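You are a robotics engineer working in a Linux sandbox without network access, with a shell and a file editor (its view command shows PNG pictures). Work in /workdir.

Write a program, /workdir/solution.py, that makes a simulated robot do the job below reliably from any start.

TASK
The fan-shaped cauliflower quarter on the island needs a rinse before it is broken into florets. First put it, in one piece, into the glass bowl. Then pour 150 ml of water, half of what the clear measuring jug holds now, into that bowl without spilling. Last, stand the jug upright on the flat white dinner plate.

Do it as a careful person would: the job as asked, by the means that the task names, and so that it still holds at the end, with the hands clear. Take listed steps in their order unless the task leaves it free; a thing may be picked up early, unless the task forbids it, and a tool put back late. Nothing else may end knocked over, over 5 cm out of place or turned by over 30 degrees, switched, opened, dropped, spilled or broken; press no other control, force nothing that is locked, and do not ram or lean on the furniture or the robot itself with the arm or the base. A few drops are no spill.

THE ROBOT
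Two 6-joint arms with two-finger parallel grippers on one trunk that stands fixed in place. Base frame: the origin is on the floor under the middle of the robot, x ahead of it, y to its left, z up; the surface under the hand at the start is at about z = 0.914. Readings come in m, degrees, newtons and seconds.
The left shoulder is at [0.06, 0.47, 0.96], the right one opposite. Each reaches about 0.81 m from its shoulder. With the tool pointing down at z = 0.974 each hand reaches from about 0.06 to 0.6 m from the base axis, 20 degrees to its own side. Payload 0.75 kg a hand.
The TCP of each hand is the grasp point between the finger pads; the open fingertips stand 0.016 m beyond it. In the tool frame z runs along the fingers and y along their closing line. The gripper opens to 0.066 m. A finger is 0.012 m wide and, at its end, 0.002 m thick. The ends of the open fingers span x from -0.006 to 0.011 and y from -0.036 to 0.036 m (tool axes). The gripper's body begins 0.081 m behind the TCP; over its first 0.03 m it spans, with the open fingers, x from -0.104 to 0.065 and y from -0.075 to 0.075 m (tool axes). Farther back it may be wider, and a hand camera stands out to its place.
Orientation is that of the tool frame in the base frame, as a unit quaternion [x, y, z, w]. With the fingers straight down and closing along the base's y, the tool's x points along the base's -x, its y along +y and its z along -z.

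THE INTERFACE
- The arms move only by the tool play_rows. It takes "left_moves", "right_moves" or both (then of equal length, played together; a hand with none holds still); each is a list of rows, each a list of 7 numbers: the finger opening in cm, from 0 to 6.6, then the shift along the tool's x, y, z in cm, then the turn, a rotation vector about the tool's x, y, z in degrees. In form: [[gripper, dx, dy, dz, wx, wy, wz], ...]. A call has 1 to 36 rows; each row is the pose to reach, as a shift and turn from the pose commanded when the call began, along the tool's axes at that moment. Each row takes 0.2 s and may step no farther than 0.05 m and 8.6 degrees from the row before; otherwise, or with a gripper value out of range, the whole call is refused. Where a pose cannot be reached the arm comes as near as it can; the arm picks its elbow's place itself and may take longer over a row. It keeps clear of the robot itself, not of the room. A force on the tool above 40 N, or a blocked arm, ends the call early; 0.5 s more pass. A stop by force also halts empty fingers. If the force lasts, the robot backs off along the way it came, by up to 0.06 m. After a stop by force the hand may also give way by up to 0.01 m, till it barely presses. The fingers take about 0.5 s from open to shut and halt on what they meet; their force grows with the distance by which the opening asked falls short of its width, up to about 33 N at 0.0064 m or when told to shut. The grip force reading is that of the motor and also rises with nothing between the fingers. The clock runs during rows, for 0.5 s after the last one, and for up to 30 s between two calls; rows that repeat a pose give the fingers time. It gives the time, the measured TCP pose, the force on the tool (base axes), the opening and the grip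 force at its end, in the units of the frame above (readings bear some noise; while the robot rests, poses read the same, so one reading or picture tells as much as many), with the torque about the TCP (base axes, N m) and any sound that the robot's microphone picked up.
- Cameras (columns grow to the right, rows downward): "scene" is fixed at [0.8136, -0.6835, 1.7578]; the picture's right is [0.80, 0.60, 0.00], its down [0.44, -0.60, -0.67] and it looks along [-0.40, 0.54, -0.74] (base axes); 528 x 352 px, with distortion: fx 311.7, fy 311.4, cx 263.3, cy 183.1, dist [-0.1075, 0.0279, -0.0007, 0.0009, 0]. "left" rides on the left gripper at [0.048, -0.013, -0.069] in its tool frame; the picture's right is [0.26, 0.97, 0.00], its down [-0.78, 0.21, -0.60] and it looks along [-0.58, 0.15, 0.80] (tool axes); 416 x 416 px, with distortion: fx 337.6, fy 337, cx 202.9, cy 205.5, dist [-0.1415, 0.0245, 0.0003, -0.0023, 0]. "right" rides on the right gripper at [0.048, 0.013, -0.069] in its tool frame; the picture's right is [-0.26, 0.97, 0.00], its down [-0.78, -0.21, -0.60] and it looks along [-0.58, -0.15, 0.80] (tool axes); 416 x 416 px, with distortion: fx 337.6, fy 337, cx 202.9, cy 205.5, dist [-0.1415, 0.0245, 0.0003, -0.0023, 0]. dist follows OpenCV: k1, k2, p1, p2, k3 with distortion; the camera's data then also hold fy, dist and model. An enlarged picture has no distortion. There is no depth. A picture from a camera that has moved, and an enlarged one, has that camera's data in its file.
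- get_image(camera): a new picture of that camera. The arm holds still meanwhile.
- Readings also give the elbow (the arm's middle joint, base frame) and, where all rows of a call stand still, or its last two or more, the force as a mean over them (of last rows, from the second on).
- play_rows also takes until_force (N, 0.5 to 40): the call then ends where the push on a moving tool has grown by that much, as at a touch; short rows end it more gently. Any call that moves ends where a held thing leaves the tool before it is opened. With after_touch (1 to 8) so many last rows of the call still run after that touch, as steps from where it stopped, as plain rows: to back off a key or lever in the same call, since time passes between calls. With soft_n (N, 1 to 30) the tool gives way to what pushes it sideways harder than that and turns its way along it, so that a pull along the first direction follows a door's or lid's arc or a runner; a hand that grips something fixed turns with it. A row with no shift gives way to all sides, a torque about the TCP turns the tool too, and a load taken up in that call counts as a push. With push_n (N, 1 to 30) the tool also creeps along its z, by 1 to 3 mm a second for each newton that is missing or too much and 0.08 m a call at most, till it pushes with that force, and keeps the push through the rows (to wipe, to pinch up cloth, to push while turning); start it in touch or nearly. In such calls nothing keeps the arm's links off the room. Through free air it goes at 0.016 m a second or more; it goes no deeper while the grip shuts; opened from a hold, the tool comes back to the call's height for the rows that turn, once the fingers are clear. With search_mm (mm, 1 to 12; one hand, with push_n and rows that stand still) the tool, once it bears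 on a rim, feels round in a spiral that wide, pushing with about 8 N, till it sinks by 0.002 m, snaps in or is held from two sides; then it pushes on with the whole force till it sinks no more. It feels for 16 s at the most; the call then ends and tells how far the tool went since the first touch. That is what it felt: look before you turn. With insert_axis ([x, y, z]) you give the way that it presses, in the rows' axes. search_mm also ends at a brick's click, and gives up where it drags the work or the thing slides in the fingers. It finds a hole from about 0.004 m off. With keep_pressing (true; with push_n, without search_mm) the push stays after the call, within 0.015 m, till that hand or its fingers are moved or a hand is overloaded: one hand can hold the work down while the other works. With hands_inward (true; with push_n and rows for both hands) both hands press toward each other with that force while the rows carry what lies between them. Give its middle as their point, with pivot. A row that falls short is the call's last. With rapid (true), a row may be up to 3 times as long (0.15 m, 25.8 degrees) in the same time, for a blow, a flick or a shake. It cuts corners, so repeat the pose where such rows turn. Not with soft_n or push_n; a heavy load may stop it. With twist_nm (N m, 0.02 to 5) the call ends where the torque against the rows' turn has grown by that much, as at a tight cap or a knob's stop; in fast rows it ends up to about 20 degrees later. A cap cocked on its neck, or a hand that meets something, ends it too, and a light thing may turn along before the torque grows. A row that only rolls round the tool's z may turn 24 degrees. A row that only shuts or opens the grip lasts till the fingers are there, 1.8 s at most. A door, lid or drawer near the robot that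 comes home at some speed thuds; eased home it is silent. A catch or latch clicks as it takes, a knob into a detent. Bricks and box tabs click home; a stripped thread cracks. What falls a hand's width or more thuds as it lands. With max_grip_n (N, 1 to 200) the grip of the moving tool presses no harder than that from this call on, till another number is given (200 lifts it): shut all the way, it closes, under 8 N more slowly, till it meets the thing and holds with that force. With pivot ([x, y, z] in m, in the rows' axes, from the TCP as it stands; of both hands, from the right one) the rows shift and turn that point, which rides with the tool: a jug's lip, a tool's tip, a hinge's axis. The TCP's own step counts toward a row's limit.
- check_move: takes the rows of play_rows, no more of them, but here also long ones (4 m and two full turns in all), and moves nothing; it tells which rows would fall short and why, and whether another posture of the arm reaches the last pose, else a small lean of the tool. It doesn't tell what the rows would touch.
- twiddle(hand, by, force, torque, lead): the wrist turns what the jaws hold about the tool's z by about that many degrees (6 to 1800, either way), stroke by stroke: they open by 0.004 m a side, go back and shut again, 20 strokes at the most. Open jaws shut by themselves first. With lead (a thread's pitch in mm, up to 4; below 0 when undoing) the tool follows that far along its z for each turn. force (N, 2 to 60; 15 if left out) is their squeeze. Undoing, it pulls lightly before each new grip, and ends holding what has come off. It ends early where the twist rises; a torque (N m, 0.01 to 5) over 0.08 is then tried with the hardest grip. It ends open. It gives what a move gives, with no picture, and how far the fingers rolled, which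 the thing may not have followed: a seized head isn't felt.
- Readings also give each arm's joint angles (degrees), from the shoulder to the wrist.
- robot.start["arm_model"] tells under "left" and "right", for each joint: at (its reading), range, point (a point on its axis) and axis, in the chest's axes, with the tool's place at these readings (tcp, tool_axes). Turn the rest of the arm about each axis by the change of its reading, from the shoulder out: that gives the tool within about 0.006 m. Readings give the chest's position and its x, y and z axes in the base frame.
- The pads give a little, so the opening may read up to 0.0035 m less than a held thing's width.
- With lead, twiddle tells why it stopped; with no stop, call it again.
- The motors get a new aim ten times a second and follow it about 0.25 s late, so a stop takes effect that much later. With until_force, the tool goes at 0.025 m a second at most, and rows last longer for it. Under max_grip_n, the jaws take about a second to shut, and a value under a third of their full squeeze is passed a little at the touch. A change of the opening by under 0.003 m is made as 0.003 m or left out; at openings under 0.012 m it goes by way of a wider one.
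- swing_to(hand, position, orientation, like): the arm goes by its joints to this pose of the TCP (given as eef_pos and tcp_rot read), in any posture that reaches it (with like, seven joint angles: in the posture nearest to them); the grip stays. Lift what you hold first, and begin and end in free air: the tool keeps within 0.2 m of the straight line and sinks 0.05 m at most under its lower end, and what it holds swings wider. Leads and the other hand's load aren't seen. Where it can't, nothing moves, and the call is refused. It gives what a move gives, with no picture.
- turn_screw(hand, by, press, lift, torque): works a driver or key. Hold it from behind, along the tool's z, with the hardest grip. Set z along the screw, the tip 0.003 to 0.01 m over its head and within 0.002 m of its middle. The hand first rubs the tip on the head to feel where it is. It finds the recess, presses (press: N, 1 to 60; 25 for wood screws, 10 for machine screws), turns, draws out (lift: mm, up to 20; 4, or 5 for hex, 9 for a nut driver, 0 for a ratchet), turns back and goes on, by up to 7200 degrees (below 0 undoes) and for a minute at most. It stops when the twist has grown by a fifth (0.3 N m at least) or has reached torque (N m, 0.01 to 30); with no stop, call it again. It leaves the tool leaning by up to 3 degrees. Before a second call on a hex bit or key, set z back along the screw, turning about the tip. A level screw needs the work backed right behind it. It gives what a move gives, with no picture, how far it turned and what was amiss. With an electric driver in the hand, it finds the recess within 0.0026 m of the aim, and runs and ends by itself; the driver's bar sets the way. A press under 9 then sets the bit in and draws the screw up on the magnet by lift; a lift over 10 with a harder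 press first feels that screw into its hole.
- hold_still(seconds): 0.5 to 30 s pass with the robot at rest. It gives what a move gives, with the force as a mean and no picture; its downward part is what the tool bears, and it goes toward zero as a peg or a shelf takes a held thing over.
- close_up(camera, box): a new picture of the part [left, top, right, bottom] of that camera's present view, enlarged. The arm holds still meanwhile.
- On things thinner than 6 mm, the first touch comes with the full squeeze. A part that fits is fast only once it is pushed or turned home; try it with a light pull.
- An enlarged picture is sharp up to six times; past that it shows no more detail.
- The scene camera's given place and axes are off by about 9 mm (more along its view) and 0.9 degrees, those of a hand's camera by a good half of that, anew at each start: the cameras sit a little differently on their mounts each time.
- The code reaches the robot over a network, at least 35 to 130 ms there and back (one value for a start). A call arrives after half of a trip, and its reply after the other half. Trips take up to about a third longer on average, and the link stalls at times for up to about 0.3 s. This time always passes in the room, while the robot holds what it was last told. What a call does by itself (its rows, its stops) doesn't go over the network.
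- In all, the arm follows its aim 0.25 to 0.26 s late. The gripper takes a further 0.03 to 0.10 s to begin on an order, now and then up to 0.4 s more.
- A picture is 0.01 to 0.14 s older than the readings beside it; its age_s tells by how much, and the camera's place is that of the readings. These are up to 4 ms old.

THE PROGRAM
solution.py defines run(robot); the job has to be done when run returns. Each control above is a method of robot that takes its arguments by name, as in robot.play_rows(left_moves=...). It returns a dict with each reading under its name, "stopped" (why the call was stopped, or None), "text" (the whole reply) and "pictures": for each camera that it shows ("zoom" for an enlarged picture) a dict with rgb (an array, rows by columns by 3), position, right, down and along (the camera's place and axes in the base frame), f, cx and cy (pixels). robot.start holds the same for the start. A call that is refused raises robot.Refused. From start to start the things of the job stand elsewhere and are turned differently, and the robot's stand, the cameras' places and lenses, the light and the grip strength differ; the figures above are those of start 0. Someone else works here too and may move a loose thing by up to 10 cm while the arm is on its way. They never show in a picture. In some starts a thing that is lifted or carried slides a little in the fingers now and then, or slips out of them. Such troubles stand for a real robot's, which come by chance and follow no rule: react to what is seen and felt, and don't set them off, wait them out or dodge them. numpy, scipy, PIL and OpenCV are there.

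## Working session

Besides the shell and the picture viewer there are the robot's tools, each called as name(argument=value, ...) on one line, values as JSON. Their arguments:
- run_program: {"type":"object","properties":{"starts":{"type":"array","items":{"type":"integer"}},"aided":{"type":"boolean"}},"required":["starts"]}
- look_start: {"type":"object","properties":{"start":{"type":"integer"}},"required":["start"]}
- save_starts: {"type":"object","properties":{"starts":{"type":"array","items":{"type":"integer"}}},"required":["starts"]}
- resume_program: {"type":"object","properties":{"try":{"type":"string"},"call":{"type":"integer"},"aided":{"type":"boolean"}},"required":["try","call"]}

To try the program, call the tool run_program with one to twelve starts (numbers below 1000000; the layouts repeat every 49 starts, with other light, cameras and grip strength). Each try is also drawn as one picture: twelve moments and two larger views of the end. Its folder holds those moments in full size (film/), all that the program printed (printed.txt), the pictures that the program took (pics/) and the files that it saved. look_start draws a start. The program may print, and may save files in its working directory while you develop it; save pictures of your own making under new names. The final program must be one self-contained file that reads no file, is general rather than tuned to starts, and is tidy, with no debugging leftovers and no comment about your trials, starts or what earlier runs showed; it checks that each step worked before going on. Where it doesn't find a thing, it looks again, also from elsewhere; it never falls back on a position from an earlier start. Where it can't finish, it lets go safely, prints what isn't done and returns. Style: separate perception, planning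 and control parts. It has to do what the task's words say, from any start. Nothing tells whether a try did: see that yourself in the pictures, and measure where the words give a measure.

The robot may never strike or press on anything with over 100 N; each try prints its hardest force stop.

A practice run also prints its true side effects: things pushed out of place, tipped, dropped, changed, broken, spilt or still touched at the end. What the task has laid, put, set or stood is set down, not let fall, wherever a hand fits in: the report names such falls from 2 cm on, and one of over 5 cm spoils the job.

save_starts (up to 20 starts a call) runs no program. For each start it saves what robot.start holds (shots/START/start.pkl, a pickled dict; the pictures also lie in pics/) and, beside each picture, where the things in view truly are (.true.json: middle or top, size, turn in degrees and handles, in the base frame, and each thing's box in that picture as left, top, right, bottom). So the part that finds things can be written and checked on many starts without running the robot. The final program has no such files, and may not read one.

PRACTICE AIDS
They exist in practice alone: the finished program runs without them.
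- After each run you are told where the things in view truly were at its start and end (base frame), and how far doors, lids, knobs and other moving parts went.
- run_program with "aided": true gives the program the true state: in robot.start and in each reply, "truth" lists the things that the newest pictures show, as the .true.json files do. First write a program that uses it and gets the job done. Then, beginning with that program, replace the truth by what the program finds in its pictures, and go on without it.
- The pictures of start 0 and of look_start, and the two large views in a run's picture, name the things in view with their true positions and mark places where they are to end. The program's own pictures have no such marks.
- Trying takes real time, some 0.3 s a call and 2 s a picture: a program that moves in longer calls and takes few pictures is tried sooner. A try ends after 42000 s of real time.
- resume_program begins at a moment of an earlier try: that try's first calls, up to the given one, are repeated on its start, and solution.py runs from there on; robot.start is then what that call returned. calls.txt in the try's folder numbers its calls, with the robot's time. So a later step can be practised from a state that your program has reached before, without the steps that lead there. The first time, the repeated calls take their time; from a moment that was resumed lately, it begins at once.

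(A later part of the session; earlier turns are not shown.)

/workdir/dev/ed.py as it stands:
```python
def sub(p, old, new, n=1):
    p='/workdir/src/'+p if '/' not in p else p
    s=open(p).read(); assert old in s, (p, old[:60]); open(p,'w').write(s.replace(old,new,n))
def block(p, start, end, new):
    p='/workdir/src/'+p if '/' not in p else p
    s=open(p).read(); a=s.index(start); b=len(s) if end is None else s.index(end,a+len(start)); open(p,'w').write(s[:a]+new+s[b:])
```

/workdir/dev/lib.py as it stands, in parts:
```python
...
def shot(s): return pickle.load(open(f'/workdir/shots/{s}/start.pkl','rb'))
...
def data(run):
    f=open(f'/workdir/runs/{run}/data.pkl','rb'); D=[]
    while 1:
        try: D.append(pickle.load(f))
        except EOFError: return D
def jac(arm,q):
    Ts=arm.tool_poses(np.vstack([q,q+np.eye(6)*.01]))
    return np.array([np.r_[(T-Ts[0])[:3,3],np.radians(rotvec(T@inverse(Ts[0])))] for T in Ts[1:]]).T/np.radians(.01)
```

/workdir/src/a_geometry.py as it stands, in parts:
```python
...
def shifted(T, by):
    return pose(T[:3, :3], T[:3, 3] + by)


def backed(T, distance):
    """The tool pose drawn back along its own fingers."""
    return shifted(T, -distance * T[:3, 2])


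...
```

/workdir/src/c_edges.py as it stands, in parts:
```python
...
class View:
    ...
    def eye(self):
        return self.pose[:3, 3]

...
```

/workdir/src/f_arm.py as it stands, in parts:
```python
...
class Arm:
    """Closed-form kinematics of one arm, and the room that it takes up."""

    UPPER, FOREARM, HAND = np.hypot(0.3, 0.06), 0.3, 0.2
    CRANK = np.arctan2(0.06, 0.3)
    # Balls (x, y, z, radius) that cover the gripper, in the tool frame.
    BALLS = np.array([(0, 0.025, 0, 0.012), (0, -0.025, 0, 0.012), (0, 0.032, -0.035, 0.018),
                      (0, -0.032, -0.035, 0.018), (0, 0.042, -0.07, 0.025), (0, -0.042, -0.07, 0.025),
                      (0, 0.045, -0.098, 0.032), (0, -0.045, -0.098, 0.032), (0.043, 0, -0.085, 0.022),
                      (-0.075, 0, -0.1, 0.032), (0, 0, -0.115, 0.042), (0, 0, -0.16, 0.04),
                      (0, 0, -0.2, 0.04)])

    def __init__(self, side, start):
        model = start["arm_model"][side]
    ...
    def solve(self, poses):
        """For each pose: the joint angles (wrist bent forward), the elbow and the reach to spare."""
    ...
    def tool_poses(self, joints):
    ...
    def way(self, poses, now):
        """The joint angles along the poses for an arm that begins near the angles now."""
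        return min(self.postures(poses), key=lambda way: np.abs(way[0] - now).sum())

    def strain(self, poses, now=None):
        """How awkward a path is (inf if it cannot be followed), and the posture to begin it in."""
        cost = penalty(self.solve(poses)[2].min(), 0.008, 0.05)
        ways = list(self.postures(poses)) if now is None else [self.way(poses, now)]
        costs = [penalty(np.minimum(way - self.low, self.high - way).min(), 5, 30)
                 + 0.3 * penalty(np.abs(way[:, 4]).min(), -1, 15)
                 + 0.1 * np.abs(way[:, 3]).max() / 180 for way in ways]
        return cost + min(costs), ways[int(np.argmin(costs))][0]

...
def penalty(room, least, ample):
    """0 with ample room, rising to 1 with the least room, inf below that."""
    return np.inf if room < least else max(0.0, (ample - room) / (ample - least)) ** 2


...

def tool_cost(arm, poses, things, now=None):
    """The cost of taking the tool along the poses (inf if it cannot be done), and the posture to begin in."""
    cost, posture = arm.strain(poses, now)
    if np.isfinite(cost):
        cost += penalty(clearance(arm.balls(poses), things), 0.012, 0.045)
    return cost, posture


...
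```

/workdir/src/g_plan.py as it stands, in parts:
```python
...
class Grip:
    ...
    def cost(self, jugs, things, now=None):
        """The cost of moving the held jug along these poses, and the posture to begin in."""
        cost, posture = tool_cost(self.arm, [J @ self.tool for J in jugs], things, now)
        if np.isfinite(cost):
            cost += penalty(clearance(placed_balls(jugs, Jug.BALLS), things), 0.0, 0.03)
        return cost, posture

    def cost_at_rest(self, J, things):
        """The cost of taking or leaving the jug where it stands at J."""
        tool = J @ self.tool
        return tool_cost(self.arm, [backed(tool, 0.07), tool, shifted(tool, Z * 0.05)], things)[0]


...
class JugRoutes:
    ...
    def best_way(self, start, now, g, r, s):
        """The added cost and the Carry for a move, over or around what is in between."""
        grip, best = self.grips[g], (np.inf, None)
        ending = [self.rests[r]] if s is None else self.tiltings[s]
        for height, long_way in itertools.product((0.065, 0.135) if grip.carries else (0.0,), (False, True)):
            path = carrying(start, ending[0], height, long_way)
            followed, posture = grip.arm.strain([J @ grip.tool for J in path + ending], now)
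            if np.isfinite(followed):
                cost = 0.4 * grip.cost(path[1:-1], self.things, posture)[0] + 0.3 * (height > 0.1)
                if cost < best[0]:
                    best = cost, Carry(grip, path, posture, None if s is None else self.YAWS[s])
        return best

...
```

run_program(starts=[4,6,2,8], aided=true)

```text
start 4: the program ran to its end; ended at 101 s after 64 calls; force stops 0; side effects: none; picture: runs/024_start4/film.png
truly, at the start (base frame, m): cored cauliflower quarter middle [0.456, 0.281, 0.976], turned -90.0 degrees; glass bowl middle [0.369, 0.095, 0.961], turned 97.0 degrees; measuring jug middle [0.356, -0.133, 0.986], turned -92.0 degrees; dinner plate middle [0.36, -0.37, 0.926], turned -90.0 degrees; cauliflower floret middle [0.43, 0.331, 0.968], turned -90.0 degrees; cauliflower floret middle [0.415, 0.306, 0.947], turned -90.0 degrees; cauliflower floret middle [0.419, 0.266, 0.943], turned -90.0 degrees; cauliflower floret middle [0.437, 0.247, 0.954], turned -90.0 degrees; cauliflower floret middle [0.485, 0.263, 0.968], turned -90.0 degrees
truly, at the end (base frame, m): cored cauliflower quarter middle [0.456, 0.281, 0.976], turned -90.0 degrees; glass bowl middle [0.369, 0.095, 0.961], turned 97.0 degrees; measuring jug middle [0.329, -0.128, 0.986], turned -73.0 degrees; dinner plate middle [0.36, -0.37, 0.926], turned -90.0 degrees; cauliflower floret middle [0.43, 0.331, 0.968], turned -90.0 degrees; cauliflower floret middle [0.415, 0.306, 0.947], turned -90.0 degrees; cauliflower floret middle [0.419, 0.266, 0.943], turned -90.0 degrees; cauliflower floret middle [0.437, 0.247, 0.954], turned -90.0 degrees; cauliflower floret middle [0.485, 0.263, 0.968], turned -90.0 degrees
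[30] -0.008 | shut [0, 2, 1] y0 t0 w9.6 up [0, -3, 60] y0 t6 w9.9 g25.7 shake [1, -3, 49] y0 t6 w9.9 off [0, 3, 0] y1 t0 w27.8
[45] -0.003 | shut [0, 2, 1] y0 t1 w9.3 up [-14, -3, 62] y7 t7 w9.0 g26.2 shake [-14, -5, 46] y7 t7 w9.0 off [-14, 3, 0] y9 t0 w27.5
[63] 0.002 | shut [-1, 1, 1] y0 t0 w9.9 up [-12, -5, 59] y7 t6 w9.6 g25.6 shake [-9, -5, 45] y7 t6 w9.6 off [-13, -1, 0] y9 t0 w28.2

start 6: the program ran to its end; ended at 76 s after 47 calls; force stops 2, the hardest at 40 N; side effects: none; picture: runs/024_start6/film.png
truly, at the start (base frame, m): cored cauliflower quarter middle [0.556, 0.331, 0.976], turned -90.0 degrees; glass bowl middle [0.509, 0.165, 0.961], turned -90.0 degrees; measuring jug middle [0.508, -0.071, 0.986], turned -170.0 degrees; dinner plate middle [0.46, -0.32, 0.926], turned -90.0 degrees; cauliflower floret middle [0.53, 0.381, 0.968], turned -90.0 degrees; cauliflower floret middle [0.515, 0.356, 0.947], turned -90.0 degrees; cauliflower floret middle [0.519, 0.316, 0.943], turned -90.0 degrees; cauliflower floret middle [0.56, 0.366, 0.947], turned -90.0 degrees; cauliflower floret middle [0.537, 0.297, 0.954], turned -90.0 degrees; cauliflower floret middle [0.575, 0.329, 0.942], turned -90.0 degrees; cauliflower floret middle [0.585, 0.313, 0.968], turned -90.0 degrees
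truly, at the end (base frame, m): cored cauliflower quarter middle [0.556, 0.331, 0.976], turned -90.0 degrees; glass bowl middle [0.509, 0.165, 0.961], turned -90.0 degrees; measuring jug middle [0.465, -0.117, 0.986], turned -98.0 degrees; dinner plate middle [0.46, -0.32, 0.926], turned -90.0 degrees
[25] STOP stopped in row 2 (left hand): the force on the tool passed its limit at 40 N (the readings are from after the stop); the commanded pose is now the measured one
[27] -0.008 | shut [-3, 1, 1] y3 t0 w10.3 stopped in row 2 (left hand): the force on the tool passed its limit at 40 N (the readings off [-21, -17, 0] y30 t0 w27.5
[40] STOP stopped in row 4 (left hand): the force on the tool passed its limit at 40 N (the readings are from after the stop); the commanded pose is now the measured one
[42] -0.003 | shut [1, 2, 1] y0 t0 w9.7 up [3, 0, 70] y0 t2 w9.7 g32.2 stopped in row 4 (left hand): the force on the tool passed its limit at 40 N (the readings off [-22, -29, 0] y42 t0 w27.7
[46] 0.002 | the left hand has no free way off [-22, -29, 0] y42 t0 w27.7

start 2: the program ran to its end; ended at 63 s after 41 calls; force stops 0; side effects: none; picture: runs/024_start2/film.png
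truly, at the start (base frame, m): cored cauliflower quarter middle [0.506, 0.381, 0.976], turned -90.0 degrees; glass bowl middle [0.44, 0.175, 0.961], turned -83.0 degrees; measuring jug middle [0.45, -0.049, 0.986], turned 6.0 degrees; dinner plate middle [0.375, -0.303, 0.926], turned 93.0 degrees; cauliflower leaf middle [0.469, 0.335, 0.943], turned -90.0 degrees; cauliflower floret middle [0.487, 0.347, 0.954], turned -90.0 degrees; cauliflower floret middle [0.469, 0.366, 0.943], turned -90.0 degrees; cauliflower floret middle [0.465, 0.406, 0.947], turned -90.0 degrees; cauliflower floret middle [0.535, 0.363, 0.968], turned -90.0 degrees; cauliflower floret middle [0.48, 0.431, 0.968], turned -90.0 degrees; cauliflower floret middle [0.525, 0.379, 0.942], turned -90.0 degrees; cauliflower floret middle [0.51, 0.416, 0.947], turned -90.0 degrees
truly, at the end (base frame, m): cored cauliflower quarter middle [0.506, 0.381, 0.976], turned -90.0 degrees; glass bowl middle [0.44, 0.175, 0.961], turned -83.0 degrees; measuring jug middle [0.449, -0.057, 0.986], turned 12.0 degrees; dinner plate middle [0.375, -0.303, 0.926], turned 93.0 degrees; stalk sliver middle [0.781, -0.17, 0.993], turned -90.0 degrees; cauliflower core middle [0.838, -0.198, 1.02], turned -90.0 degrees; round chopping block middle [0.8, -0.151, 0.953], turned -90.0 degrees; pale leaf rib middle [0.832, -0.093, 0.998], turned -90.0 degrees; cauliflower leaf middle [0.469, 0.335, 0.943], turned -90.0 degrees; cauliflower floret middle [0.487, 0.347, 0.954], turned -90.0 degrees; cauliflower floret middle [0.469, 0.366, 0.943], turned -90.0 degrees; sheet pan middle [0.736, -0.478, 0.926], turned -108.0 degrees; cauliflower floret middle [0.465, 0.406, 0.947], turned -90.0 degrees; cauliflower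 floret middle [0.535, 0.363, 0.968], turned -90.0 degrees; cauliflower floret middle [0.48, 0.431, 0.968], turned -90.0 degrees; cauliflower floret middle [0.525, 0.379, 0.942], turned -90.0 degrees
[32] -0.008 | shut [0, 0, 1] y1 t0 w9.9 up [-3, -7, 57] y3 t4 w9.6 g27.9 shake [-2, -12, 39] y6 t6 w9.6 off [-1, -8, 0] y6 t0 w27.7
[36] -0.003 | the right hand has no free way off [-1, -8, 0] y6 t0 w27.7
[40] 0.002 | the right hand has no free way off [-1, -8, 0] y6 t0 w27.7

start 8: the program ran to its end; ended at 60 s after 42 calls; force stops 1, the hardest at 40 N; side effects: none; picture: runs/024_start8/film.png
truly, at the start (base frame, m): cored cauliflower quarter middle [0.606, 0.331, 0.976], turned -90.0 degrees; glass bowl middle [0.559, 0.165, 0.961], turned -90.0 degrees; measuring jug middle [0.501, -0.061, 0.986], turned 98.0 degrees; dinner plate middle [0.51, -0.32, 0.926], turned -90.0 degrees; cauliflower floret middle [0.58, 0.381, 0.968], turned -90.0 degrees; cauliflower floret middle [0.565, 0.356, 0.947], turned -90.0 degrees; cauliflower floret middle [0.569, 0.316, 0.943], turned -90.0 degrees; cauliflower floret middle [0.61, 0.366, 0.947], turned -90.0 degrees; cauliflower floret middle [0.587, 0.297, 0.954], turned -90.0 degrees; cauliflower floret middle [0.625, 0.329, 0.942], turned -90.0 degrees; cauliflower floret middle [0.635, 0.313, 0.968], turned -90.0 degrees
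truly, at the end (base frame, m): cored cauliflower quarter middle [0.606, 0.331, 0.976], turned -90.0 degrees; glass bowl middle [0.559, 0.165, 0.961], turned -90.0 degrees; measuring jug middle [0.5, -0.027, 0.986], turned 86.0 degrees; dinner plate middle [0.51, -0.32, 0.926], turned -90.0 degrees; cauliflower floret middle [0.58, 0.381, 0.968], turned -90.0 degrees; cauliflower floret middle [0.565, 0.356, 0.947], turned -90.0 degrees; cauliflower floret middle [0.569, 0.316, 0.943], turned -90.0 degrees; cauliflower floret middle [0.61, 0.366, 0.947], turned -90.0 degrees; cauliflower floret middle [0.587, 0.297, 0.954], turned -90.0 degrees; cauliflower floret middle [0.625, 0.329, 0.942], turned -90.0 degrees; cauliflower floret middle [0.635, 0.313, 0.968], turned -90.0 degrees
[31] STOP stopped in row 5 (right hand): the force on the tool passed its limit at 40 N (the readings are from after the stop); the commanded pose is now the measured one
[33] -0.008 | shut [0, -2, 1] y0 t0 w9.6 up [-2, -1, 68] y-1 t5 w9.6 g33.3 stopped in row 5 (right hand): the force on the tool passed its limit at 40 N (the reading off [-1, 34, 0] y-12 t0 w27.6
[37] -0.003 | the right hand has no free way off [-1, 34, 0] y-12 t0 w27.6
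[41] 0.002 | the right hand has no free way off [-1, 34, 0] y-12 t0 w27.6
```

```bash
cd /workdir; cat dev/lib.py; cat > /tmp/a.py <<'EOF'
exec(open('/workdir/dev/lib.py').read())
for run,lo in (('024_start6',19),('024_start8',26),('024_start2',26),('024_start4',22)):
    print(run)
    for d in data(run):
        if lo<=d['n']<=lo+8 or (run=='024_start6' and 35<=d['n']<=41): print(d['n'], d['side'][0], np.round(d['q']).astype(int).tolist(), 'F',d['f'],'M',d['m'], 'z',round(d['pose'][2,3],3),'aim',((d['aim']-d['pose'])[:3,3]*1000).round().tolist(), d['w'], 'STOP' if d['stop'] else '')
EOF
python3 /tmp/a.py
```

```text
import glob, json, pickle, sys
for f in sorted(glob.glob('/workdir/src/[a-y]*.py')): exec(compile(open(f).read(),f,'exec'))
np.set_printoptions(suppress=True,linewidth=170,precision=3)
def load(f):
    p=json.load(open(f[:-4]+'.json')); p={k:(np.array(v) if isinstance(v,list) else v) for k,v in p.items()}; p['rgb']=cv2.imread(f)[:,:,::-1].copy(); return p
def shot(s): return pickle.load(open(f'/workdir/shots/{s}/start.pkl','rb'))
def truth(s): 
    T=json.load(open(f'/workdir/shots/{s%49}/pics/000_scene.true.json'))['things']
    return {k:t for t in T for k in('quarter','bowl','jug','plate') if k in t['name'] and 'white' not in t['name']}
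def draw(view,shape,T,im=None,col=(0,0,255),k=1):
    if im is None: im=cv2.resize(view.rgb[:,:,::-1],None,fx=k,fy=k,interpolation=cv2.INTER_CUBIC)
    for c in outline_of(shape,view,T):
        for p in c.seen(view,T)[0]:
            u,v=np.round((p+.5)*k-.5).astype(int)
            if 0<=u<im.shape[1] and 0<=v<im.shape[0]: im[v:v+2,u:u+2]=col
    return im
def sheet(ims,cols,out='view/a.png',k=1):
    H=max(i.shape[0] for i in ims); W=max(i.shape[1] for i in ims); t=[]
    for i in ims:
        c=np.zeros((H,W,3),np.uint8); c[:i.shape[0],:i.shape[1]]=i; t.append(c)
    while len(t)%cols: t.append(t[0]*0)
    im=np.vstack([np.hstack(t[i:i+cols]) for i in range(0,len(t),cols)])
    cv2.imwrite(out,cv2.resize(im,None,fx=k,fy=k,interpolation=cv2.INTER_AREA))
def label(im,s): cv2.putText(im,str(s),(3,14),0,.5,(0,255,0),1); return im
def vload(f, hide=True):
    d=pickle.load(open(f,'rb')); rgb=cv2.imdecode(d['png'],1)
    v=View(dict(right=d['pose'][:3,0],down=d['pose'][:3,1],along=d['pose'][:3,2],position=d['pose'][:3,3],f=d['focal'][0],fy=d['focal'][1],cx=d['centre'][0],cy=d['centre'][1],dist=d['lens'],rgb=rgb),d['doubt'])
    if hide: v.hidden=np.unpackbits(d['hidden'])[:v.hidden.size].reshape(v.hidden.shape).astype(bool)
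    v.truth=d['truth']; v.extra=d.get('extra'); return v
def data(run):
    f=open(f'/workdir/runs/{run}/data.pkl','rb'); D=[]
    while 1:
        try: D.append(pickle.load(f))
        except EOFError: return D
def jac(arm,q):
    Ts=arm.tool_poses(np.vstack([q,q+np.eye(6)*.01]))
    return np.array([np.r_[(T-Ts[0])[:3,3],np.radians(rotvec(T@inverse(Ts[0])))] for T in Ts[1:]]).T/np.radians(.01)
024_start6
19 l [49, 26, 76, 46, 30, -52] F [-12.8, 12.1, -2.2] M [-0.06, -0.23, 0.22] z 1.035 aim [2.0, -1.0, 9.0] 0.0279 
20 l [49, 26, 75, 46, 31, -52] F [-12.6, 12.7, -2.4] M [-0.18, -0.14, 0.23] z 1.036 aim [1.0, -1.0, 10.0] 0.0279 
21 l [51, 33, 68, 43, 30, -49] F [-12.2, 16.4, -0.3] M [0.14, 0.23, -0.23] z 1.019 aim [1.0, -2.0, 11.0] 0.0279 
22 l [51, 33, 68, 43, 30, -49] F [-10.2, 12.4, 0.3] M [0.0, 0.0, -0.24] z 1.018 aim [1.0, -1.0, 11.0] 0.0103 
23 l [51, 33, 57, 32, 40, -34] F [2.2, -2.5, -13.5] M [-0.41, 0.26, 0.17] z 1.068 aim [-4.0, 5.0, 54.0] 0.0097 
24 l [51, 33, 57, 32, 40, -35] F [16.1, -18.8, -9.8] M [-0.02, 0.51, -0.06] z 1.072 aim [-6.0, 9.0, 70.0] 0.0097 
25 l [51, 33, 57, 32, 41, -34] F [-9.9, 11.7, -6.1] M [-0.33, 0.13, 0.15] z 1.071 aim [-8.0, 13.0, 76.0] 0.0097 STOP
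26 l [51, 33, 57, 32, 41, -34] F [2.3, -1.6, 1.5] M [0.18, 0.24, -0.24] z 1.07 aim [3.0, 1.0, 2.0] 0.0275 
27 l [48, 16, 71, 36, 41, -42] F [14.5, -17.1, 3.7] M [-0.14, -0.19, 0.21] z 1.15 aim [-3.0, 4.0, 11.0] 0.0275 
35 l [63, 41, 53, -28, 33, 32] F [-11.3, 23.7, -3.8] M [-0.24, -0.17, -0.16] z 1.014 aim [3.0, 0.0, 11.0] 0.0275 
36 l [63, 42, 52, -28, 35, 32] F [-9.1, 14.7, -1.7] M [-0.2, -0.18, -0.14] z 1.014 aim [3.0, 1.0, 11.0] 0.0275 
37 l [62, 42, 52, -27, 35, 31] F [-7.0, 10.3, 0.9] M [0.22, -0.26, 0.09] z 1.014 aim [3.0, 1.0, 11.0] 0.0097 
38 l [62, 43, 38, -20, 47, 24] F [-15.3, 29.9, -13.1] M [-0.53, 0.1, -0.06] z 1.074 aim [1.0, 0.0, 22.0] 0.0097 
39 l [62, 43, 37, -20, 47, 23] F [11.0, -18.5, -11.9] M [-0.59, 0.31, -0.13] z 1.086 aim [-7.0, 13.0, 77.0] 0.0097 
40 l [62, 42, 38, -20, 47, 24] F [-10.3, 22.1, -13.4] M [-0.4, 0.03, -0.12] z 1.076 aim [-4.0, 12.0, 67.0] 0.0097 STOP
41 l [63, 42, 38, -20, 48, 26] F [-9.1, 17.6, -7.1] M [-0.21, -0.19, -0.12] z 1.075 aim [3.0, 1.0, 1.0] 0.0277 
024_start8
26 r [61, 42, 53, -58, 62, 77] F [-8.5, -11.6, 0.8] M [-0.38, 0.32, -0.4] z 1.019 aim [2.0, 1.0, 12.0] 0.0096 
27 r [61, 43, 39, -52, 70, 66] F [-17.0, -31.5, -14.9] M [0.62, -0.28, 0.24] z 1.078 aim [-0.0, -1.0, 20.0] 0.0096 
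28 r [61, 43, 39, -52, 70, 65] F [3.8, 8.4, -8.4] M [0.4, 0.12, -0.13] z 1.079 aim [-3.0, -7.0, 47.0] 0.0096 
29 r [62, 42, 39, -52, 70, 65] F [1.8, 1.8, -13.1] M [0.74, 0.09, 0.34] z 1.083 aim [-3.0, -9.0, 52.0] 0.0096 
30 r [62, 42, 39, -53, 70, 66] F [7.9, 16.4, -5.2] M [0.47, 0.26, 0.1] z 1.09 aim [-3.0, -10.0, 49.0] 0.0096 
31 r [62, 42, 40, -52, 70, 68] F [3.7, 10.3, 3.3] M [0.06, 0.1, -0.34] z 1.082 aim [-1.0, -9.0, 41.0] 0.0096 STOP
32 r [62, 42, 40, -52, 70, 69] F [-12.5, -21.6, -10.5] M [0.29, -0.03, 0.32] z 1.078 aim [2.0, -1.0, 3.0] 0.0276 
33 r [68, 32, 47, -56, 74, 70] F [12.6, 27.8, 8.4] M [0.19, -0.01, 0.37] z 1.148 aim [-2.0, -6.0, 12.0] 0.0276 
024_start2
26 r [27, 59, 13, 57, 91, -65] F [5.7, 3.6, -6.8] M [-0.34, -0.34, 0.24] z 1.054 aim [-5.0, -2.0, 38.0] 0.0096 
27 r [27, 56, 14, 57, 91, -66] F [-1.8, -0.4, -7.6] M [-0.05, -0.68, -0.25] z 1.076 aim [-8.0, -3.0, 38.0] 0.0096 
28 r [27, 58, 16, 58, 91, -66] F [17.7, 9.0, -5.6] M [-0.36, -0.34, 0.22] z 1.049 aim [-8.0, -3.0, 47.0] 0.0096 
29 r [27, 57, 13, 57, 88, -72] F [-6.6, -2.3, -3.1] M [0.15, -0.66, -0.31] z 1.076 aim [-4.0, -1.0, 14.0] 0.0096 
30 r [27, 52, 35, 59, 81, -80] F [30.5, 14.4, 6.1] M [-0.23, 0.56, 0.24] z 1.01 aim [-3.0, 1.0, 24.0] 0.0099 
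31 r [27, 52, 36, 59, 81, -82] F [25.5, 11.1, 2.5] M [0.03, 0.23, 0.34] z 1.007 aim [-2.0, 1.0, 27.0] 0.0277 
32 r [20, 49, 35, 59, 89, -81] F [0.5, 1.3, -7.9] M [0.24, -0.19, -0.28] z 1.04 aim [-3.0, -2.0, 35.0] 0.0277 
34 r [20, 49, 34, 59, 89, -81] F [1.2, 0.7, -6.7] M [0.13, -0.16, -0.31] z 1.042 aim [-2.0, -2.0, 33.0] 0.0657 
024_start4
22 r [66, -8, 128, -70, 56, 109] F [-4.0, -2.5, 4.6] M [-0.18, 0.02, -0.39] z 1.01 aim [2.0, 1.0, 3.0] 0.0282 
23 r [66, -8, 127, -69, 56, 109] F [-0.6, 1.6, -8.6] M [-0.22, -0.21, -0.24] z 1.012 aim [2.0, 2.0, 16.0] 0.0282 
24 r [66, -8, 127, -69, 56, 110] F [1.4, 4.8, -0.5] M [-0.17, -0.03, -0.3] z 1.013 aim [1.0, 2.0, 15.0] 0.0096 
25 r [66, -12, 118, -62, 62, 93] F [2.0, 2.5, -13.8] M [-0.2, -0.12, 0.34] z 1.076 aim [0.0, -2.0, 23.0] 0.0099 
26 r [66, -13, 118, -61, 62, 93] F [1.9, 2.8, -14.2] M [-0.22, 0.11, 0.4] z 1.083 aim [1.0, -4.0, 23.0] 0.0099 
27 r [66, -12, 119, -62, 61, 96] F [-2.1, -0.1, 2.9] M [-0.56, 0.17, -0.34] z 1.071 aim [1.0, -1.0, 6.0] 0.0099 
28 r [66, -8, 127, -70, 56, 111] F [-1.4, 0.0, 7.8] M [0.1, 0.11, -0.32] z 1.013 aim [-1.0, 1.0, -2.0] 0.0096 
29 r [66, -7, 127, -70, 55, 110] F [0.5, 1.4, 3.9] M [-0.11, -0.16, -0.19] z 1.012 aim [-1.0, 0.0, -0.0] 0.0278 
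30 r [79, -14, 126, -63, 70, 107] F [2.1, 0.9, -9.4] M [0.21, -0.06, 0.35] z 1.049 aim [0.0, -0.0, 12.0] 0.0278 
```

```bash
cd /workdir; cat > /tmp/a.py <<'EOF'
exec(open('/workdir/dev/lib.py').read())
arms={s:Arm(s,shot(0)) for s in('left','right')}
for run,lo,hi in (('024_start6',20,26),('024_start6',36,41),('024_start8',25,33),('024_start2',22,31),('024_start4',22,29)):
    print(run)
    for d in data(run):
        if lo<=d['n']<=hi:
            a=arms[d['side']]; J=jac(a,d['q']); tau=J.T@np.r_[d['f'],d['m']]
            qa=a.way([d['pose'],d['aim']],d['q']); e=qa[1]-qa[0]
            print(d['n'], np.round(d['q']).astype(int).tolist(), '|F|',round(np.linalg.norm(d['f'])),'tau',(tau*a.signs).round(1),'aim-q',(e*a.signs).round(1), d['w'], 'STOP' if d['stop'] else '')
EOF
python3 /tmp/a.py
```

```text
024_start6
20 [49, 26, 75, 46, 31, -52] |F| 18 tau [-1.8 -0.   3.8  0.3  2.3 -0. ] aim-q [ 0.  -0.3 -0.7 -0.3 -0.1  0.2] 0.0279 
21 [51, 33, 68, 43, 30, -49] |F| 20 tau [-1.  -0.7  3.7  0.3  2.8 -0. ] aim-q [-0.  -0.2 -1.  -0.4 -0.   0.2] 0.0279 
22 [51, 33, 68, 43, 30, -49] |F| 16 tau [-1.4 -1.1  2.5  0.2  2.1  0.1] aim-q [ 0.  -0.4 -0.8 -0.  -0.1 -0.6] 0.0103 
23 [51, 33, 57, 32, 40, -34] |F| 14 tau [ 0.5  9.2  5.6  0.5  1.1 -0.4] aim-q [ 0.1 -3.7 -1.4 -0.2  0.1  1.3] 0.0097 
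24 [51, 33, 57, 32, 40, -35] |F| 27 tau [ 2.   9.6  2.1  0.3 -1.7 -0.4] aim-q [ 0.1 -5.1 -1.3 -0.5 -0.2  1.7] 0.0097 
25 [51, 33, 57, 32, 41, -34] |F| 16 tau [-1.1  2.2  4.3  0.1  2.6 -0.3] aim-q [ 0.1 -6.5  0.2 -0.7 -1.1  3.1] 0.0097 STOP
26 [51, 33, 57, 32, 41, -34] |F| 3 tau [ 0.5 -0.4 -0.7 -0.1 -0.2 -0. ] aim-q [ 0.1 -0.1 -0.1  0.3 -0.3 -0.2] 0.0275 
024_start6
36 [63, 42, 52, -28, 35, 32] |F| 17 tau [-0.1 -0.   2.8 -0.2  2.   0.1] aim-q [ 0.3 -0.6 -0.4 -0.6 -0.3  0.6] 0.0275 
37 [62, 42, 52, -27, 35, 31] |F| 12 tau [-0.3 -1.2  1.3  0.2  1.4  0.2] aim-q [ 0.3 -0.6 -0.3 -0.  -0.4 -0.4] 0.0097 
38 [62, 43, 38, -20, 47, 24] |F| 36 tau [ 1.9  4.9  7.8 -0.7  5.8 -0.3] aim-q [ 0.  -0.8 -1.4  0.4 -0.3  1.6] 0.0097 
39 [62, 43, 37, -20, 47, 23] |F| 25 tau [-0.4 10.6  3.8 -1.2 -1.1 -0.5] aim-q [-0.1 -5.6 -0.9  0.7 -0.4  1.4] 0.0097 
40 [62, 42, 38, -20, 47, 24] |F| 28 tau [ 1.9  6.2  7.3 -0.6  4.7 -0.2] aim-q [-0.1 -6.4  2.5  2.3 -3.1  0. ] 0.0097 STOP
41 [63, 42, 38, -20, 48, 26] |F| 21 tau [ 0.9  2.4  4.2 -0.1  3.2  0.1] aim-q [ 0.2 -0.   0.1  0.2 -0.6  1.5] 0.0277 
024_start8
25 [61, 41, 54, -58, 62, 77] |F| 27 tau [-3.8  0.4  4.7  1.   5.3  0.1] aim-q [-0.1 -0.5 -0.7 -0.7 -0.4 -0.1] 0.0281 
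26 [61, 42, 53, -58, 62, 77] |F| 14 tau [-1.3 -0.8  2.   0.4  3.  -0.1] aim-q [-0.1 -0.6 -0.5 -0.6 -0.3  0.6] 0.0096 
27 [61, 43, 39, -52, 70, 66] |F| 39 tau [-5.2  4.4  7.2  1.5  6.9  0.4] aim-q [ 0.1 -1.2 -0.7 -0.8 -0.3 -1.4] 0.0096 
28 [61, 43, 39, -52, 70, 65] |F| 12 tau [ 1.7  6.1  2.3  1.8 -1.2  0.4] aim-q [ 0.2 -3.5 -0.9 -1.3 -0.2 -1.3] 0.0096 
29 [62, 42, 39, -52, 70, 65] |F| 13 tau [ 0.2  7.9  4.2  2.4 -0.1  0.5] aim-q [ 0.1 -3.8 -0.9 -1.5 -0.2 -1.2] 0.0096 
30 [62, 42, 39, -53, 70, 66] |F| 19 tau [ 3.4  5.3  0.7  1.8 -3.1  0.4] aim-q [-0.1 -3.7 -0.8 -1.  -0.1 -1.2] 0.0096 
31 [62, 42, 40, -52, 70, 68] |F| 11 tau [ 2.3 -0.8 -1.9 -0.  -2.   0.2] aim-q [-0.  -4.1  1.6 -2.3 -1.3 -0.8] 0.0096 STOP
32 [62, 42, 40, -52, 70, 69] |F| 27 tau [-2.9  3.4  5.4  1.3  4.8  0.1] aim-q [-0.1  0.  -0.3 -0.6  0.  -1.2] 0.0276 
33 [68, 32, 47, -56, 74, 70] |F| 32 tau [ 4.6  0.7 -4.4 -0.4 -6.5 -0. ] aim-q [-0.1 -1.2 -0.5  0.7  0.8  0.6] 0.0276 
024_start2
22 [24, 52, 32, 58, 86, -79] |F| 30 tau [ 4.4  1.1  3.8 -0.3  6.2 -0. ] aim-q [ 0.1 -0.9  0.3  0.3 -0.8 -0.5] 0.0281 
23 [27, 53, 34, 58, 81, -80] |F| 24 tau [ 4.2  0.5  3.  -0.1  5.1  0. ] aim-q [ 0.1 -0.5 -0.6  0.2 -0.1  0.1] 0.0281 
24 [27, 53, 34, 58, 81, -80] |F| 28 tau [ 3.7 -1.4  2.5  0.3  5.5  0.2] aim-q [ 0.1 -0.9  0.1  0.3 -0.3 -1. ] 0.0099 
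25 [27, 55, 13, 57, 91, -68] |F| 6 tau [ 1.1  0.1  0.1 -0.1  0.7 -0.4] aim-q [-0.1 -0.  -2.1  0.9  0.4  2.3] 0.0096 
26 [27, 59, 13, 57, 91, -65] |F| 10 tau [-0.5  4.6  1.9 -1.7 -0.6 -0.3] aim-q [-0.2 -2.1 -2.3  1.3  0.2  1.8] 0.0096 
27 [27, 56, 14, 57, 91, -66] |F| 8 tau [ 0.3  3.8  1.8 -1.5  0.4 -0.4] aim-q [-0.2 -4.4  2.4  1.5 -0.9 -0.1] 0.0096 
28 [27, 58, 16, 58, 91, -66] |F| 21 tau [-3.1  5.   1.2 -2.2 -3.3 -0.3] aim-q [-0.1 -3.8 -0.9  1.3  0.2  1.3] 0.0096 
29 [27, 57, 13, 57, 88, -72] |F| 8 tau [ 1.4  0.4  0.3 -0.3  1.  -0.4] aim-q [-0.1 -3.8  5.4  1.1 -1.5 -1. ] 0.0096 
30 [27, 52, 35, 59, 81, -80] |F| 34 tau [-6.  -1.4 -4.3  0.7 -6.3  0.4] aim-q [ 0.2 -2.2 -0.2 -0.1 -0.1 -1.3] 0.0099 
31 [27, 52, 36, 59, 81, -82] |F| 28 tau [-5.3 -0.1 -3.2  0.2 -5.2  0. ] aim-q [ 0.2 -1.8 -1.3  0.2  0.3  0.4] 0.0277 
024_start4
22 [66, -8, 128, -70, 56, 109] |F| 7 tau [-0.1 -1.6 -0.3 -0.   1.   0.1] aim-q [-0.1 -0.  -0.3 -0.5 -0.1  0. ] 0.0282 
23 [66, -8, 127, -69, 56, 109] |F| 9 tau [ 0.4  3.2  2.6  1.  -0.4 -0.1] aim-q [-0.1 -1.5 -0.9 -0.3 -0.   0.1] 0.0282 
24 [66, -8, 127, -69, 56, 110] |F| 5 tau [ 0.7  0.6 -0.9 -0.2 -0.6  0. ] aim-q [ 0.  -1.4 -0.9 -0.3  0.1 -0.4] 0.0096 
25 [66, -12, 118, -62, 62, 93] |F| 14 tau [ 0.5  5.3  4.5  1.6 -0.7 -0.4] aim-q [-0.1 -2.2 -1.3 -0.3  0.3  0.5] 0.0099 
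26 [66, -13, 118, -61, 62, 93] |F| 15 tau [ 0.7  5.6  4.7  1.9 -0.8 -0.4] aim-q [-0.3 -2.6 -0.9 -0.6 -0.2  1.1] 0.0099 
27 [66, -12, 119, -62, 61, 96] |F| 4 tau [ 0.2 -0.5 -0.3 -0.2  0.6 -0.3] aim-q [ 0.1 -0.6  0.  -1.2 -0.   1.4] 0.0099 
28 [66, -8, 127, -70, 56, 111] |F| 8 tau [ 0.  -2.8 -2.5 -0.7  0.5  0.3] aim-q [ 0.3  0.1  0.3 -0.4 -0.3 -0.5] 0.0096 
29 [66, -7, 127, -70, 55, 110] |F| 4 tau [ 0.1 -1.3 -1.6 -0.7  0.2  0. ] aim-q [ 0.3  0.   0.2 -0.3  0.2  0.3] 0.0278 
```

```bash
cd /workdir; cat > /tmp/a.py <<'EOF'
exec(open('/workdir/dev/lib.py').read())
arms={s:Arm(s,shot(0)) for s in('left','right')}
def jw(a,q):
    Ts=a.tool_poses(np.vstack([q,q+np.eye(6)*.01])); P=np.array([backed(T,Arm.HAND)[:3,3] for T in Ts])
    return ((P[1:4]-P[0]).T/np.radians(.01))
for run,lo,hi in (('024_start6',20,26),('024_start6',36,41),('024_start8',25,33),('024_start2',22,31),('024_start4',22,29)):
    print(run)
    for d in data(run):
        if lo<=d['n']<=hi:
            a=arms[d['side']]; J=jw(a,d['q']); tau=J.T@np.r_[d['f']]
            qa=a.way([d['pose'],d['aim']],d['q']); e=qa[1]-qa[0]
            print(d['n'], np.round(d['q']).astype(int).tolist(), '|F|',round(np.linalg.norm(d['f'])),'tau',(tau*a.signs[:3]).round(1),'aim-q',(e*a.signs).round(1)[:3], np.linalg.svd(J)[1][-1].round(3), 'STOP' if d['stop'] else '')
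EOF
python3 /tmp/a.py
```

```text
024_start6
20 [49, 26, 75, 46, 31, -52] |F| 18 tau [-0.6 -2.1  1.8] aim-q [ 0.  -0.3 -0.7] 0.143 
21 [51, 33, 68, 43, 30, -49] |F| 20 tau [ 0.4 -3.2  1.3] aim-q [-0.  -0.2 -1. ] 0.129 
22 [51, 33, 68, 43, 30, -49] |F| 16 tau [-0.  -2.8  0.8] aim-q [ 0.  -0.4 -0.8] 0.128 
23 [51, 33, 57, 32, 40, -34] |F| 14 tau [0.1 7.7 4. ] aim-q [ 0.1 -3.7 -1.4] 0.106 
24 [51, 33, 57, 32, 40, -35] |F| 27 tau [ 0.3 10.5  3. ] aim-q [ 0.1 -5.1 -1.3] 0.105 
25 [51, 33, 57, 32, 41, -34] |F| 16 tau [-0.1 -0.3  1.8] aim-q [ 0.1 -6.5  0.2] 0.105 STOP
26 [51, 33, 57, 32, 41, -34] |F| 3 tau [ 0.4 -0.2 -0.4] aim-q [ 0.1 -0.1 -0.1] 0.105 
024_start6
36 [63, 42, 52, -28, 35, 32] |F| 17 tau [-0.7 -1.9  0.8] aim-q [ 0.3 -0.6 -0.4] 0.095 
37 [62, 42, 52, -27, 35, 31] |F| 12 tau [-0.8 -2.5 -0. ] aim-q [ 0.3 -0.6 -0.3] 0.094 
38 [62, 43, 38, -20, 47, 24] |F| 36 tau [ 0.2 -0.5  2.3] aim-q [ 0.  -0.8 -1.4] 0.063 
39 [62, 43, 37, -20, 47, 23] |F| 25 tau [ 0.6 11.5  4.7] aim-q [-0.1 -5.6 -0.9] 0.06 
40 [62, 42, 38, -20, 47, 24] |F| 28 tau [0.6 1.7 2.8] aim-q [-0.1 -6.4  2.5] 0.063 STOP
41 [63, 42, 38, -20, 48, 26] |F| 21 tau [-0.  -0.7  1.1] aim-q [ 0.2 -0.   0.1] 0.063 
024_start8
25 [61, 41, 54, -58, 62, 77] |F| 27 tau [ 0.5 -2.7  1.5] aim-q [-0.1 -0.5 -0.7] 0.097 
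26 [61, 42, 53, -58, 62, 77] |F| 14 tau [ 1.  -2.7  0.1] aim-q [-0.1 -0.6 -0.5] 0.097 
27 [61, 43, 39, -52, 70, 66] |F| 39 tau [-0.1  0.1  2.9] aim-q [ 0.1 -1.2 -0.7] 0.064 
28 [61, 43, 39, -52, 70, 65] |F| 12 tau [0.4 6.6 2.9] aim-q [ 0.2 -3.5 -0.9] 0.065 
29 [62, 42, 39, -52, 70, 65] |F| 13 tau [-0.4  7.7  4. ] aim-q [ 0.1 -3.8 -0.9] 0.064 
30 [62, 42, 39, -53, 70, 66] |F| 19 tau [0.5 7.  2.4] aim-q [-0.1 -3.7 -0.8] 0.064 
31 [62, 42, 40, -52, 70, 68] |F| 11 tau [ 0.9  0.6 -0.5] aim-q [-0.  -4.1  1.6] 0.068 STOP
32 [62, 42, 40, -52, 70, 69] |F| 27 tau [0.4 0.1 2.1] aim-q [-0.1  0.  -0.3] 0.068 
33 [68, 32, 47, -56, 74, 70] |F| 32 tau [-0.6  4.4 -0.7] aim-q [-0.1 -1.2 -0.5] 0.084 
024_start2
22 [24, 52, 32, 58, 86, -79] |F| 30 tau [-0.8 -2.2  0.6] aim-q [ 0.1 -0.9  0.3] 0.049 
23 [27, 53, 34, 58, 81, -80] |F| 24 tau [-0.1 -2.2  0.3] aim-q [ 0.1 -0.5 -0.6] 0.053 
24 [27, 53, 34, 58, 81, -80] |F| 28 tau [-0.9 -4.4 -0.6] aim-q [ 0.1 -0.9  0.1] 0.052 
25 [27, 55, 13, 57, 91, -68] |F| 6 tau [0.4 0.1 0.1] aim-q [-0.1 -0.  -2.1] 0.004 
26 [27, 59, 13, 57, 91, -65] |F| 10 tau [0.4 5.2 2.6] aim-q [-0.2 -2.1 -2.3] 0.004 
27 [27, 56, 14, 57, 91, -66] |F| 8 tau [0.3 3.9 2. ] aim-q [-0.2 -4.4  2.4] 0.005 
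28 [27, 58, 16, 58, 91, -66] |F| 21 tau [0.  7.  3.3] aim-q [-0.1 -3.8 -0.9] 0.012 
29 [27, 57, 13, 57, 88, -72] |F| 8 tau [0.5 0.3 0.2] aim-q [-0.1 -3.8  5.4] 0.005 
30 [27, 52, 35, 59, 81, -80] |F| 34 tau [-0.5  1.5 -1.4] aim-q [ 0.2 -2.2 -0.2] 0.056 
31 [27, 52, 36, 59, 81, -82] |F| 28 tau [-0.9  2.6 -0.5] aim-q [ 0.2 -1.8 -1.3] 0.058 
024_start4
22 [66, -8, 128, -70, 56, 109] |F| 7 tau [ 0.7 -1.9 -0.6] aim-q [-0.1 -0.  -0.3] 0.215 
23 [66, -8, 127, -69, 56, 109] |F| 9 tau [0.3 2.6 2.1] aim-q [-0.1 -1.5 -0.9] 0.215 
24 [66, -8, 127, -69, 56, 110] |F| 5 tau [ 0.2  0.9 -0.6] aim-q [ 0.  -1.4 -0.9] 0.215 
25 [66, -12, 118, -62, 62, 93] |F| 14 tau [-0.2  4.6  3.7] aim-q [-0.1 -2.2 -1.3] 0.209 
26 [66, -13, 118, -61, 62, 93] |F| 15 tau [-0.2  4.8  3.9] aim-q [-0.3 -2.6 -0.9] 0.209 
27 [66, -12, 119, -62, 61, 96] |F| 4 tau [ 0.5 -1.  -0.7] aim-q [ 0.1 -0.6  0. ] 0.21 
28 [66, -8, 127, -70, 56, 111] |F| 8 tau [ 0.4 -2.3 -1.9] aim-q [0.3 0.1 0.3] 0.215 
29 [66, -7, 127, -70, 55, 110] |F| 4 tau [ 0.  -0.9 -1.2] aim-q [0.3 0.  0.2] 0.215 
```

```bash
cd /workdir; cat dev/t_routes.py
cat > /tmp/e.py <<'EOF'
exec(open('/workdir/dev/ed.py').read())
sub('f_arm.py', '''    def strain(self, poses, now=None):
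        """How awkward a path is (inf if it cannot be followed), and the posture to begin it in."""
        cost = penalty(self.solve(poses)[2].min(), 0.008, 0.05)
''', '''    def strain(self, poses, now=None, loaded=False):
        """How awkward a path is (inf if it cannot be followed), and the posture to begin it in."""
        cost = penalty(self.solve(poses)[2].min(), *(self.SPARE_LOADED if loaded else self.SPARE))
''')
sub('f_arm.py', '''    # Balls (x, y''', '''    # The least and the ample reach to spare: a stretched arm reads its own friction as a great force.
    SPARE, SPARE_LOADED = (0.008, 0.06), (0.045, 0.11)
    # Balls (x, y''')
sub('f_arm.py', '''def tool_cost(arm, poses, things, now=None):''', '''def tool_cost(arm, poses, things, now=None, loaded=False):''')
sub('f_arm.py', '''    cost, posture = arm.strain(poses, now)
    if np''', '''    cost, posture = arm.strain(poses, now, loaded)
    if np''')
sub('g_plan.py', "for J in jugs], things, now)", "for J in jugs], things, now, self.carries)")
sub('g_plan.py', "shifted(tool, Z * 0.05)], things)[0]", "shifted(tool, Z * 0.05)], things, None, self.carries)[0]")
sub('g_plan.py', "for J in path + ending], now)", "for J in path + ending], now, grip.carries)")
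EOF
python3 /tmp/e.py; python3 dev/t_routes.py 0
```

```text
exec(open('dev/lib.py').read())
import time
st=shot(0); arms=[Arm(h,st) for h in('left','right')]; grips=list(Grip.every(arms)); rng=np.random.default_rng(int(sys.argv[1]))
for s in range(49):
    t=truth(s); q=t['quarter']['centre']; j=t['jug']
    W={Bowl:standing(t['bowl']['centre']),Plate:standing(t['plate']['centre']),Block:standing((q[0]+.291,q[1]-.53)),Jug:standing(np.array(j['centre'])-.012*heading(j['yaw']),j['yaw'])}
    tab=np.float32([(q[0]-.235,q[1]+.12),(q[0]-.235,-1),(1.2,-1),(1.2,q[1]+.12)])
    if sys.argv[1]!='0':
        for _ in range(99):
            k=[Bowl,Plate,Jug][rng.integers(3)]; V=dict(W); V[k]=turned(shifted(W[k],heading(rng.uniform(0,360))*rng.uniform(.05,.1)),Z*rng.uniform(-30,30),W[k][:3,3])
            if clearance(placed_balls([V[Jug]],Jug.BALLS),without(V,Jug))>.01 and V[k][0,3]>q[0]-.235+.06 and level_distance(V[Plate][:3,3],V[Block][:3,3])>.34: W=V; break
    t0=time.time(); R=JugRoutes(grips,W,tab,W[Jug]); C=R.chain(True)
    o=[f"{c.grip.arm.side[0]}{'' if c.grip.carries else 'rim'}{'' if c.side is None else 'P'}{yaw_of(c.path[-1]):.0f}{'^' if c.path[1][2,3]>TABLE+.1 else ''}" for c in C] if C else ['NONE']
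    if sys.argv[1]=='0' or not C or time.time()-t0>4: print(s,f'{R.before[0]:.1f}',*o,f'{time.time()-t0:.0f}s',end=' | ',flush=True)
0 4.1 rrim-133 lP-135 l-150 r180 1s | 1 4.6 lrim141 r-165 lP-120 l-150 r-165 1s | 2 4.9 rrim-69 rrim-159 lP-135 l-150 r180 1s | 3 3.5 rrim-169 lP-150 l-150 r165 1s | 4 3.6 rrim-167 lP-150 l-165 r165 1s | 5 4.3 rrim-148 lP-150 l-165 r165 1s | 6 2.6 lP-135 l-150 r180 1s | 7 3.5 rrim-157 lP-150 l-150 r165 1s | 8 4.6 rrim128 r165 lP-135 l-165 r180 1s | 9 3.3 r180 lP-135 l-165 r180 1s | 10 5.4 rrim-39 r-120 lP-135 l-150 r-165 1s | 11 3.4 r180 lP-150 l180 r150 1s | 12 5.0 rrim-50 rrim-155 lP-135 l-150 r165 1s | 13 2.9 lP-135 l-135 r-165 1s | 14 inf NONE 1s | 15 3.2 r177 lP-135 l-150 r-165 1s | 16 5.4 rrim-67 rrim-157 lP-135 l-150 r180 1s | 17 3.8 lrim-128 lP-120 l-165 r-165 1s | 18 4.5 r-115 rrim-160 lP-135 l-150 r180 1s | 19 4.3 rrim149 lP-135 l-150 r180 1s | 20 7.9 NONE 1s | 21 4.0 r-120 lP-135 l-150 r-165 1s | 22 2.2 lP-135 l-150 r-165 1s | 23 4.6 r-135 r-165 lP-150 l180 r150 1s | 24 2.7 lP-135 l-165 r-165 1s | 25 3.2 rrim150 lP-135 l-150 r-165 1s | 26 3.5 rrim165 lP-150 l-150 r165 1s | 27 4.5 rrim165 lP-135 l-150 r-165 1s | 28 3.4 r180 lP-150 l180 r165 1s | 29 3.3 r149 lP-150 l-150 r165 1s | 30 2.2 lP-120 l-165 r-165 1s | 31 4.7 rrim-143 lP-135 l-150 r180 1s | 32 5.0 lrim94 lrim154 lP-135 l-165 r-165 1s | 33 3.6 lrim-124 lP-120 l-135 r-165 1s | 34 5.3 rrim-49 r-120 lP-135 l-135 r-165 1s | 35 4.4 r-135 lP-135 l-150 r165 1s | 36 2.9 lP-120 l-136 r180 1s | 37 3.3 r165 lP-135 l-165 r180 1s | 38 4.0 lrim-108 lP-120 l-168 r-165 1s | 39 3.5 rrim-135 lP-135 l-135 r-165 1s | 40 2.2 lP-150 l-150 r165 1s | 41 6.2 rrim135 r180 lP-135 l-165 r180 1s | 42 4.2 r-120 lP-135 l-150 r180 1s | 43 3.8 r-165 lP-135 l-165 r-165 1s | 44 2.2 lP-135 l-135 r180 1s | 45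 4.3 rrim94 rrim169 lP-135 l-150 r-165 1s | 46 3.5 lrim-135 lP-135 l-150 r-165 1s | 47 2.7 lP-135 l-168 r180 1s | 48 5.0 lrim-57 lrim-132 lP-135 l-150 r180 1s | 
```

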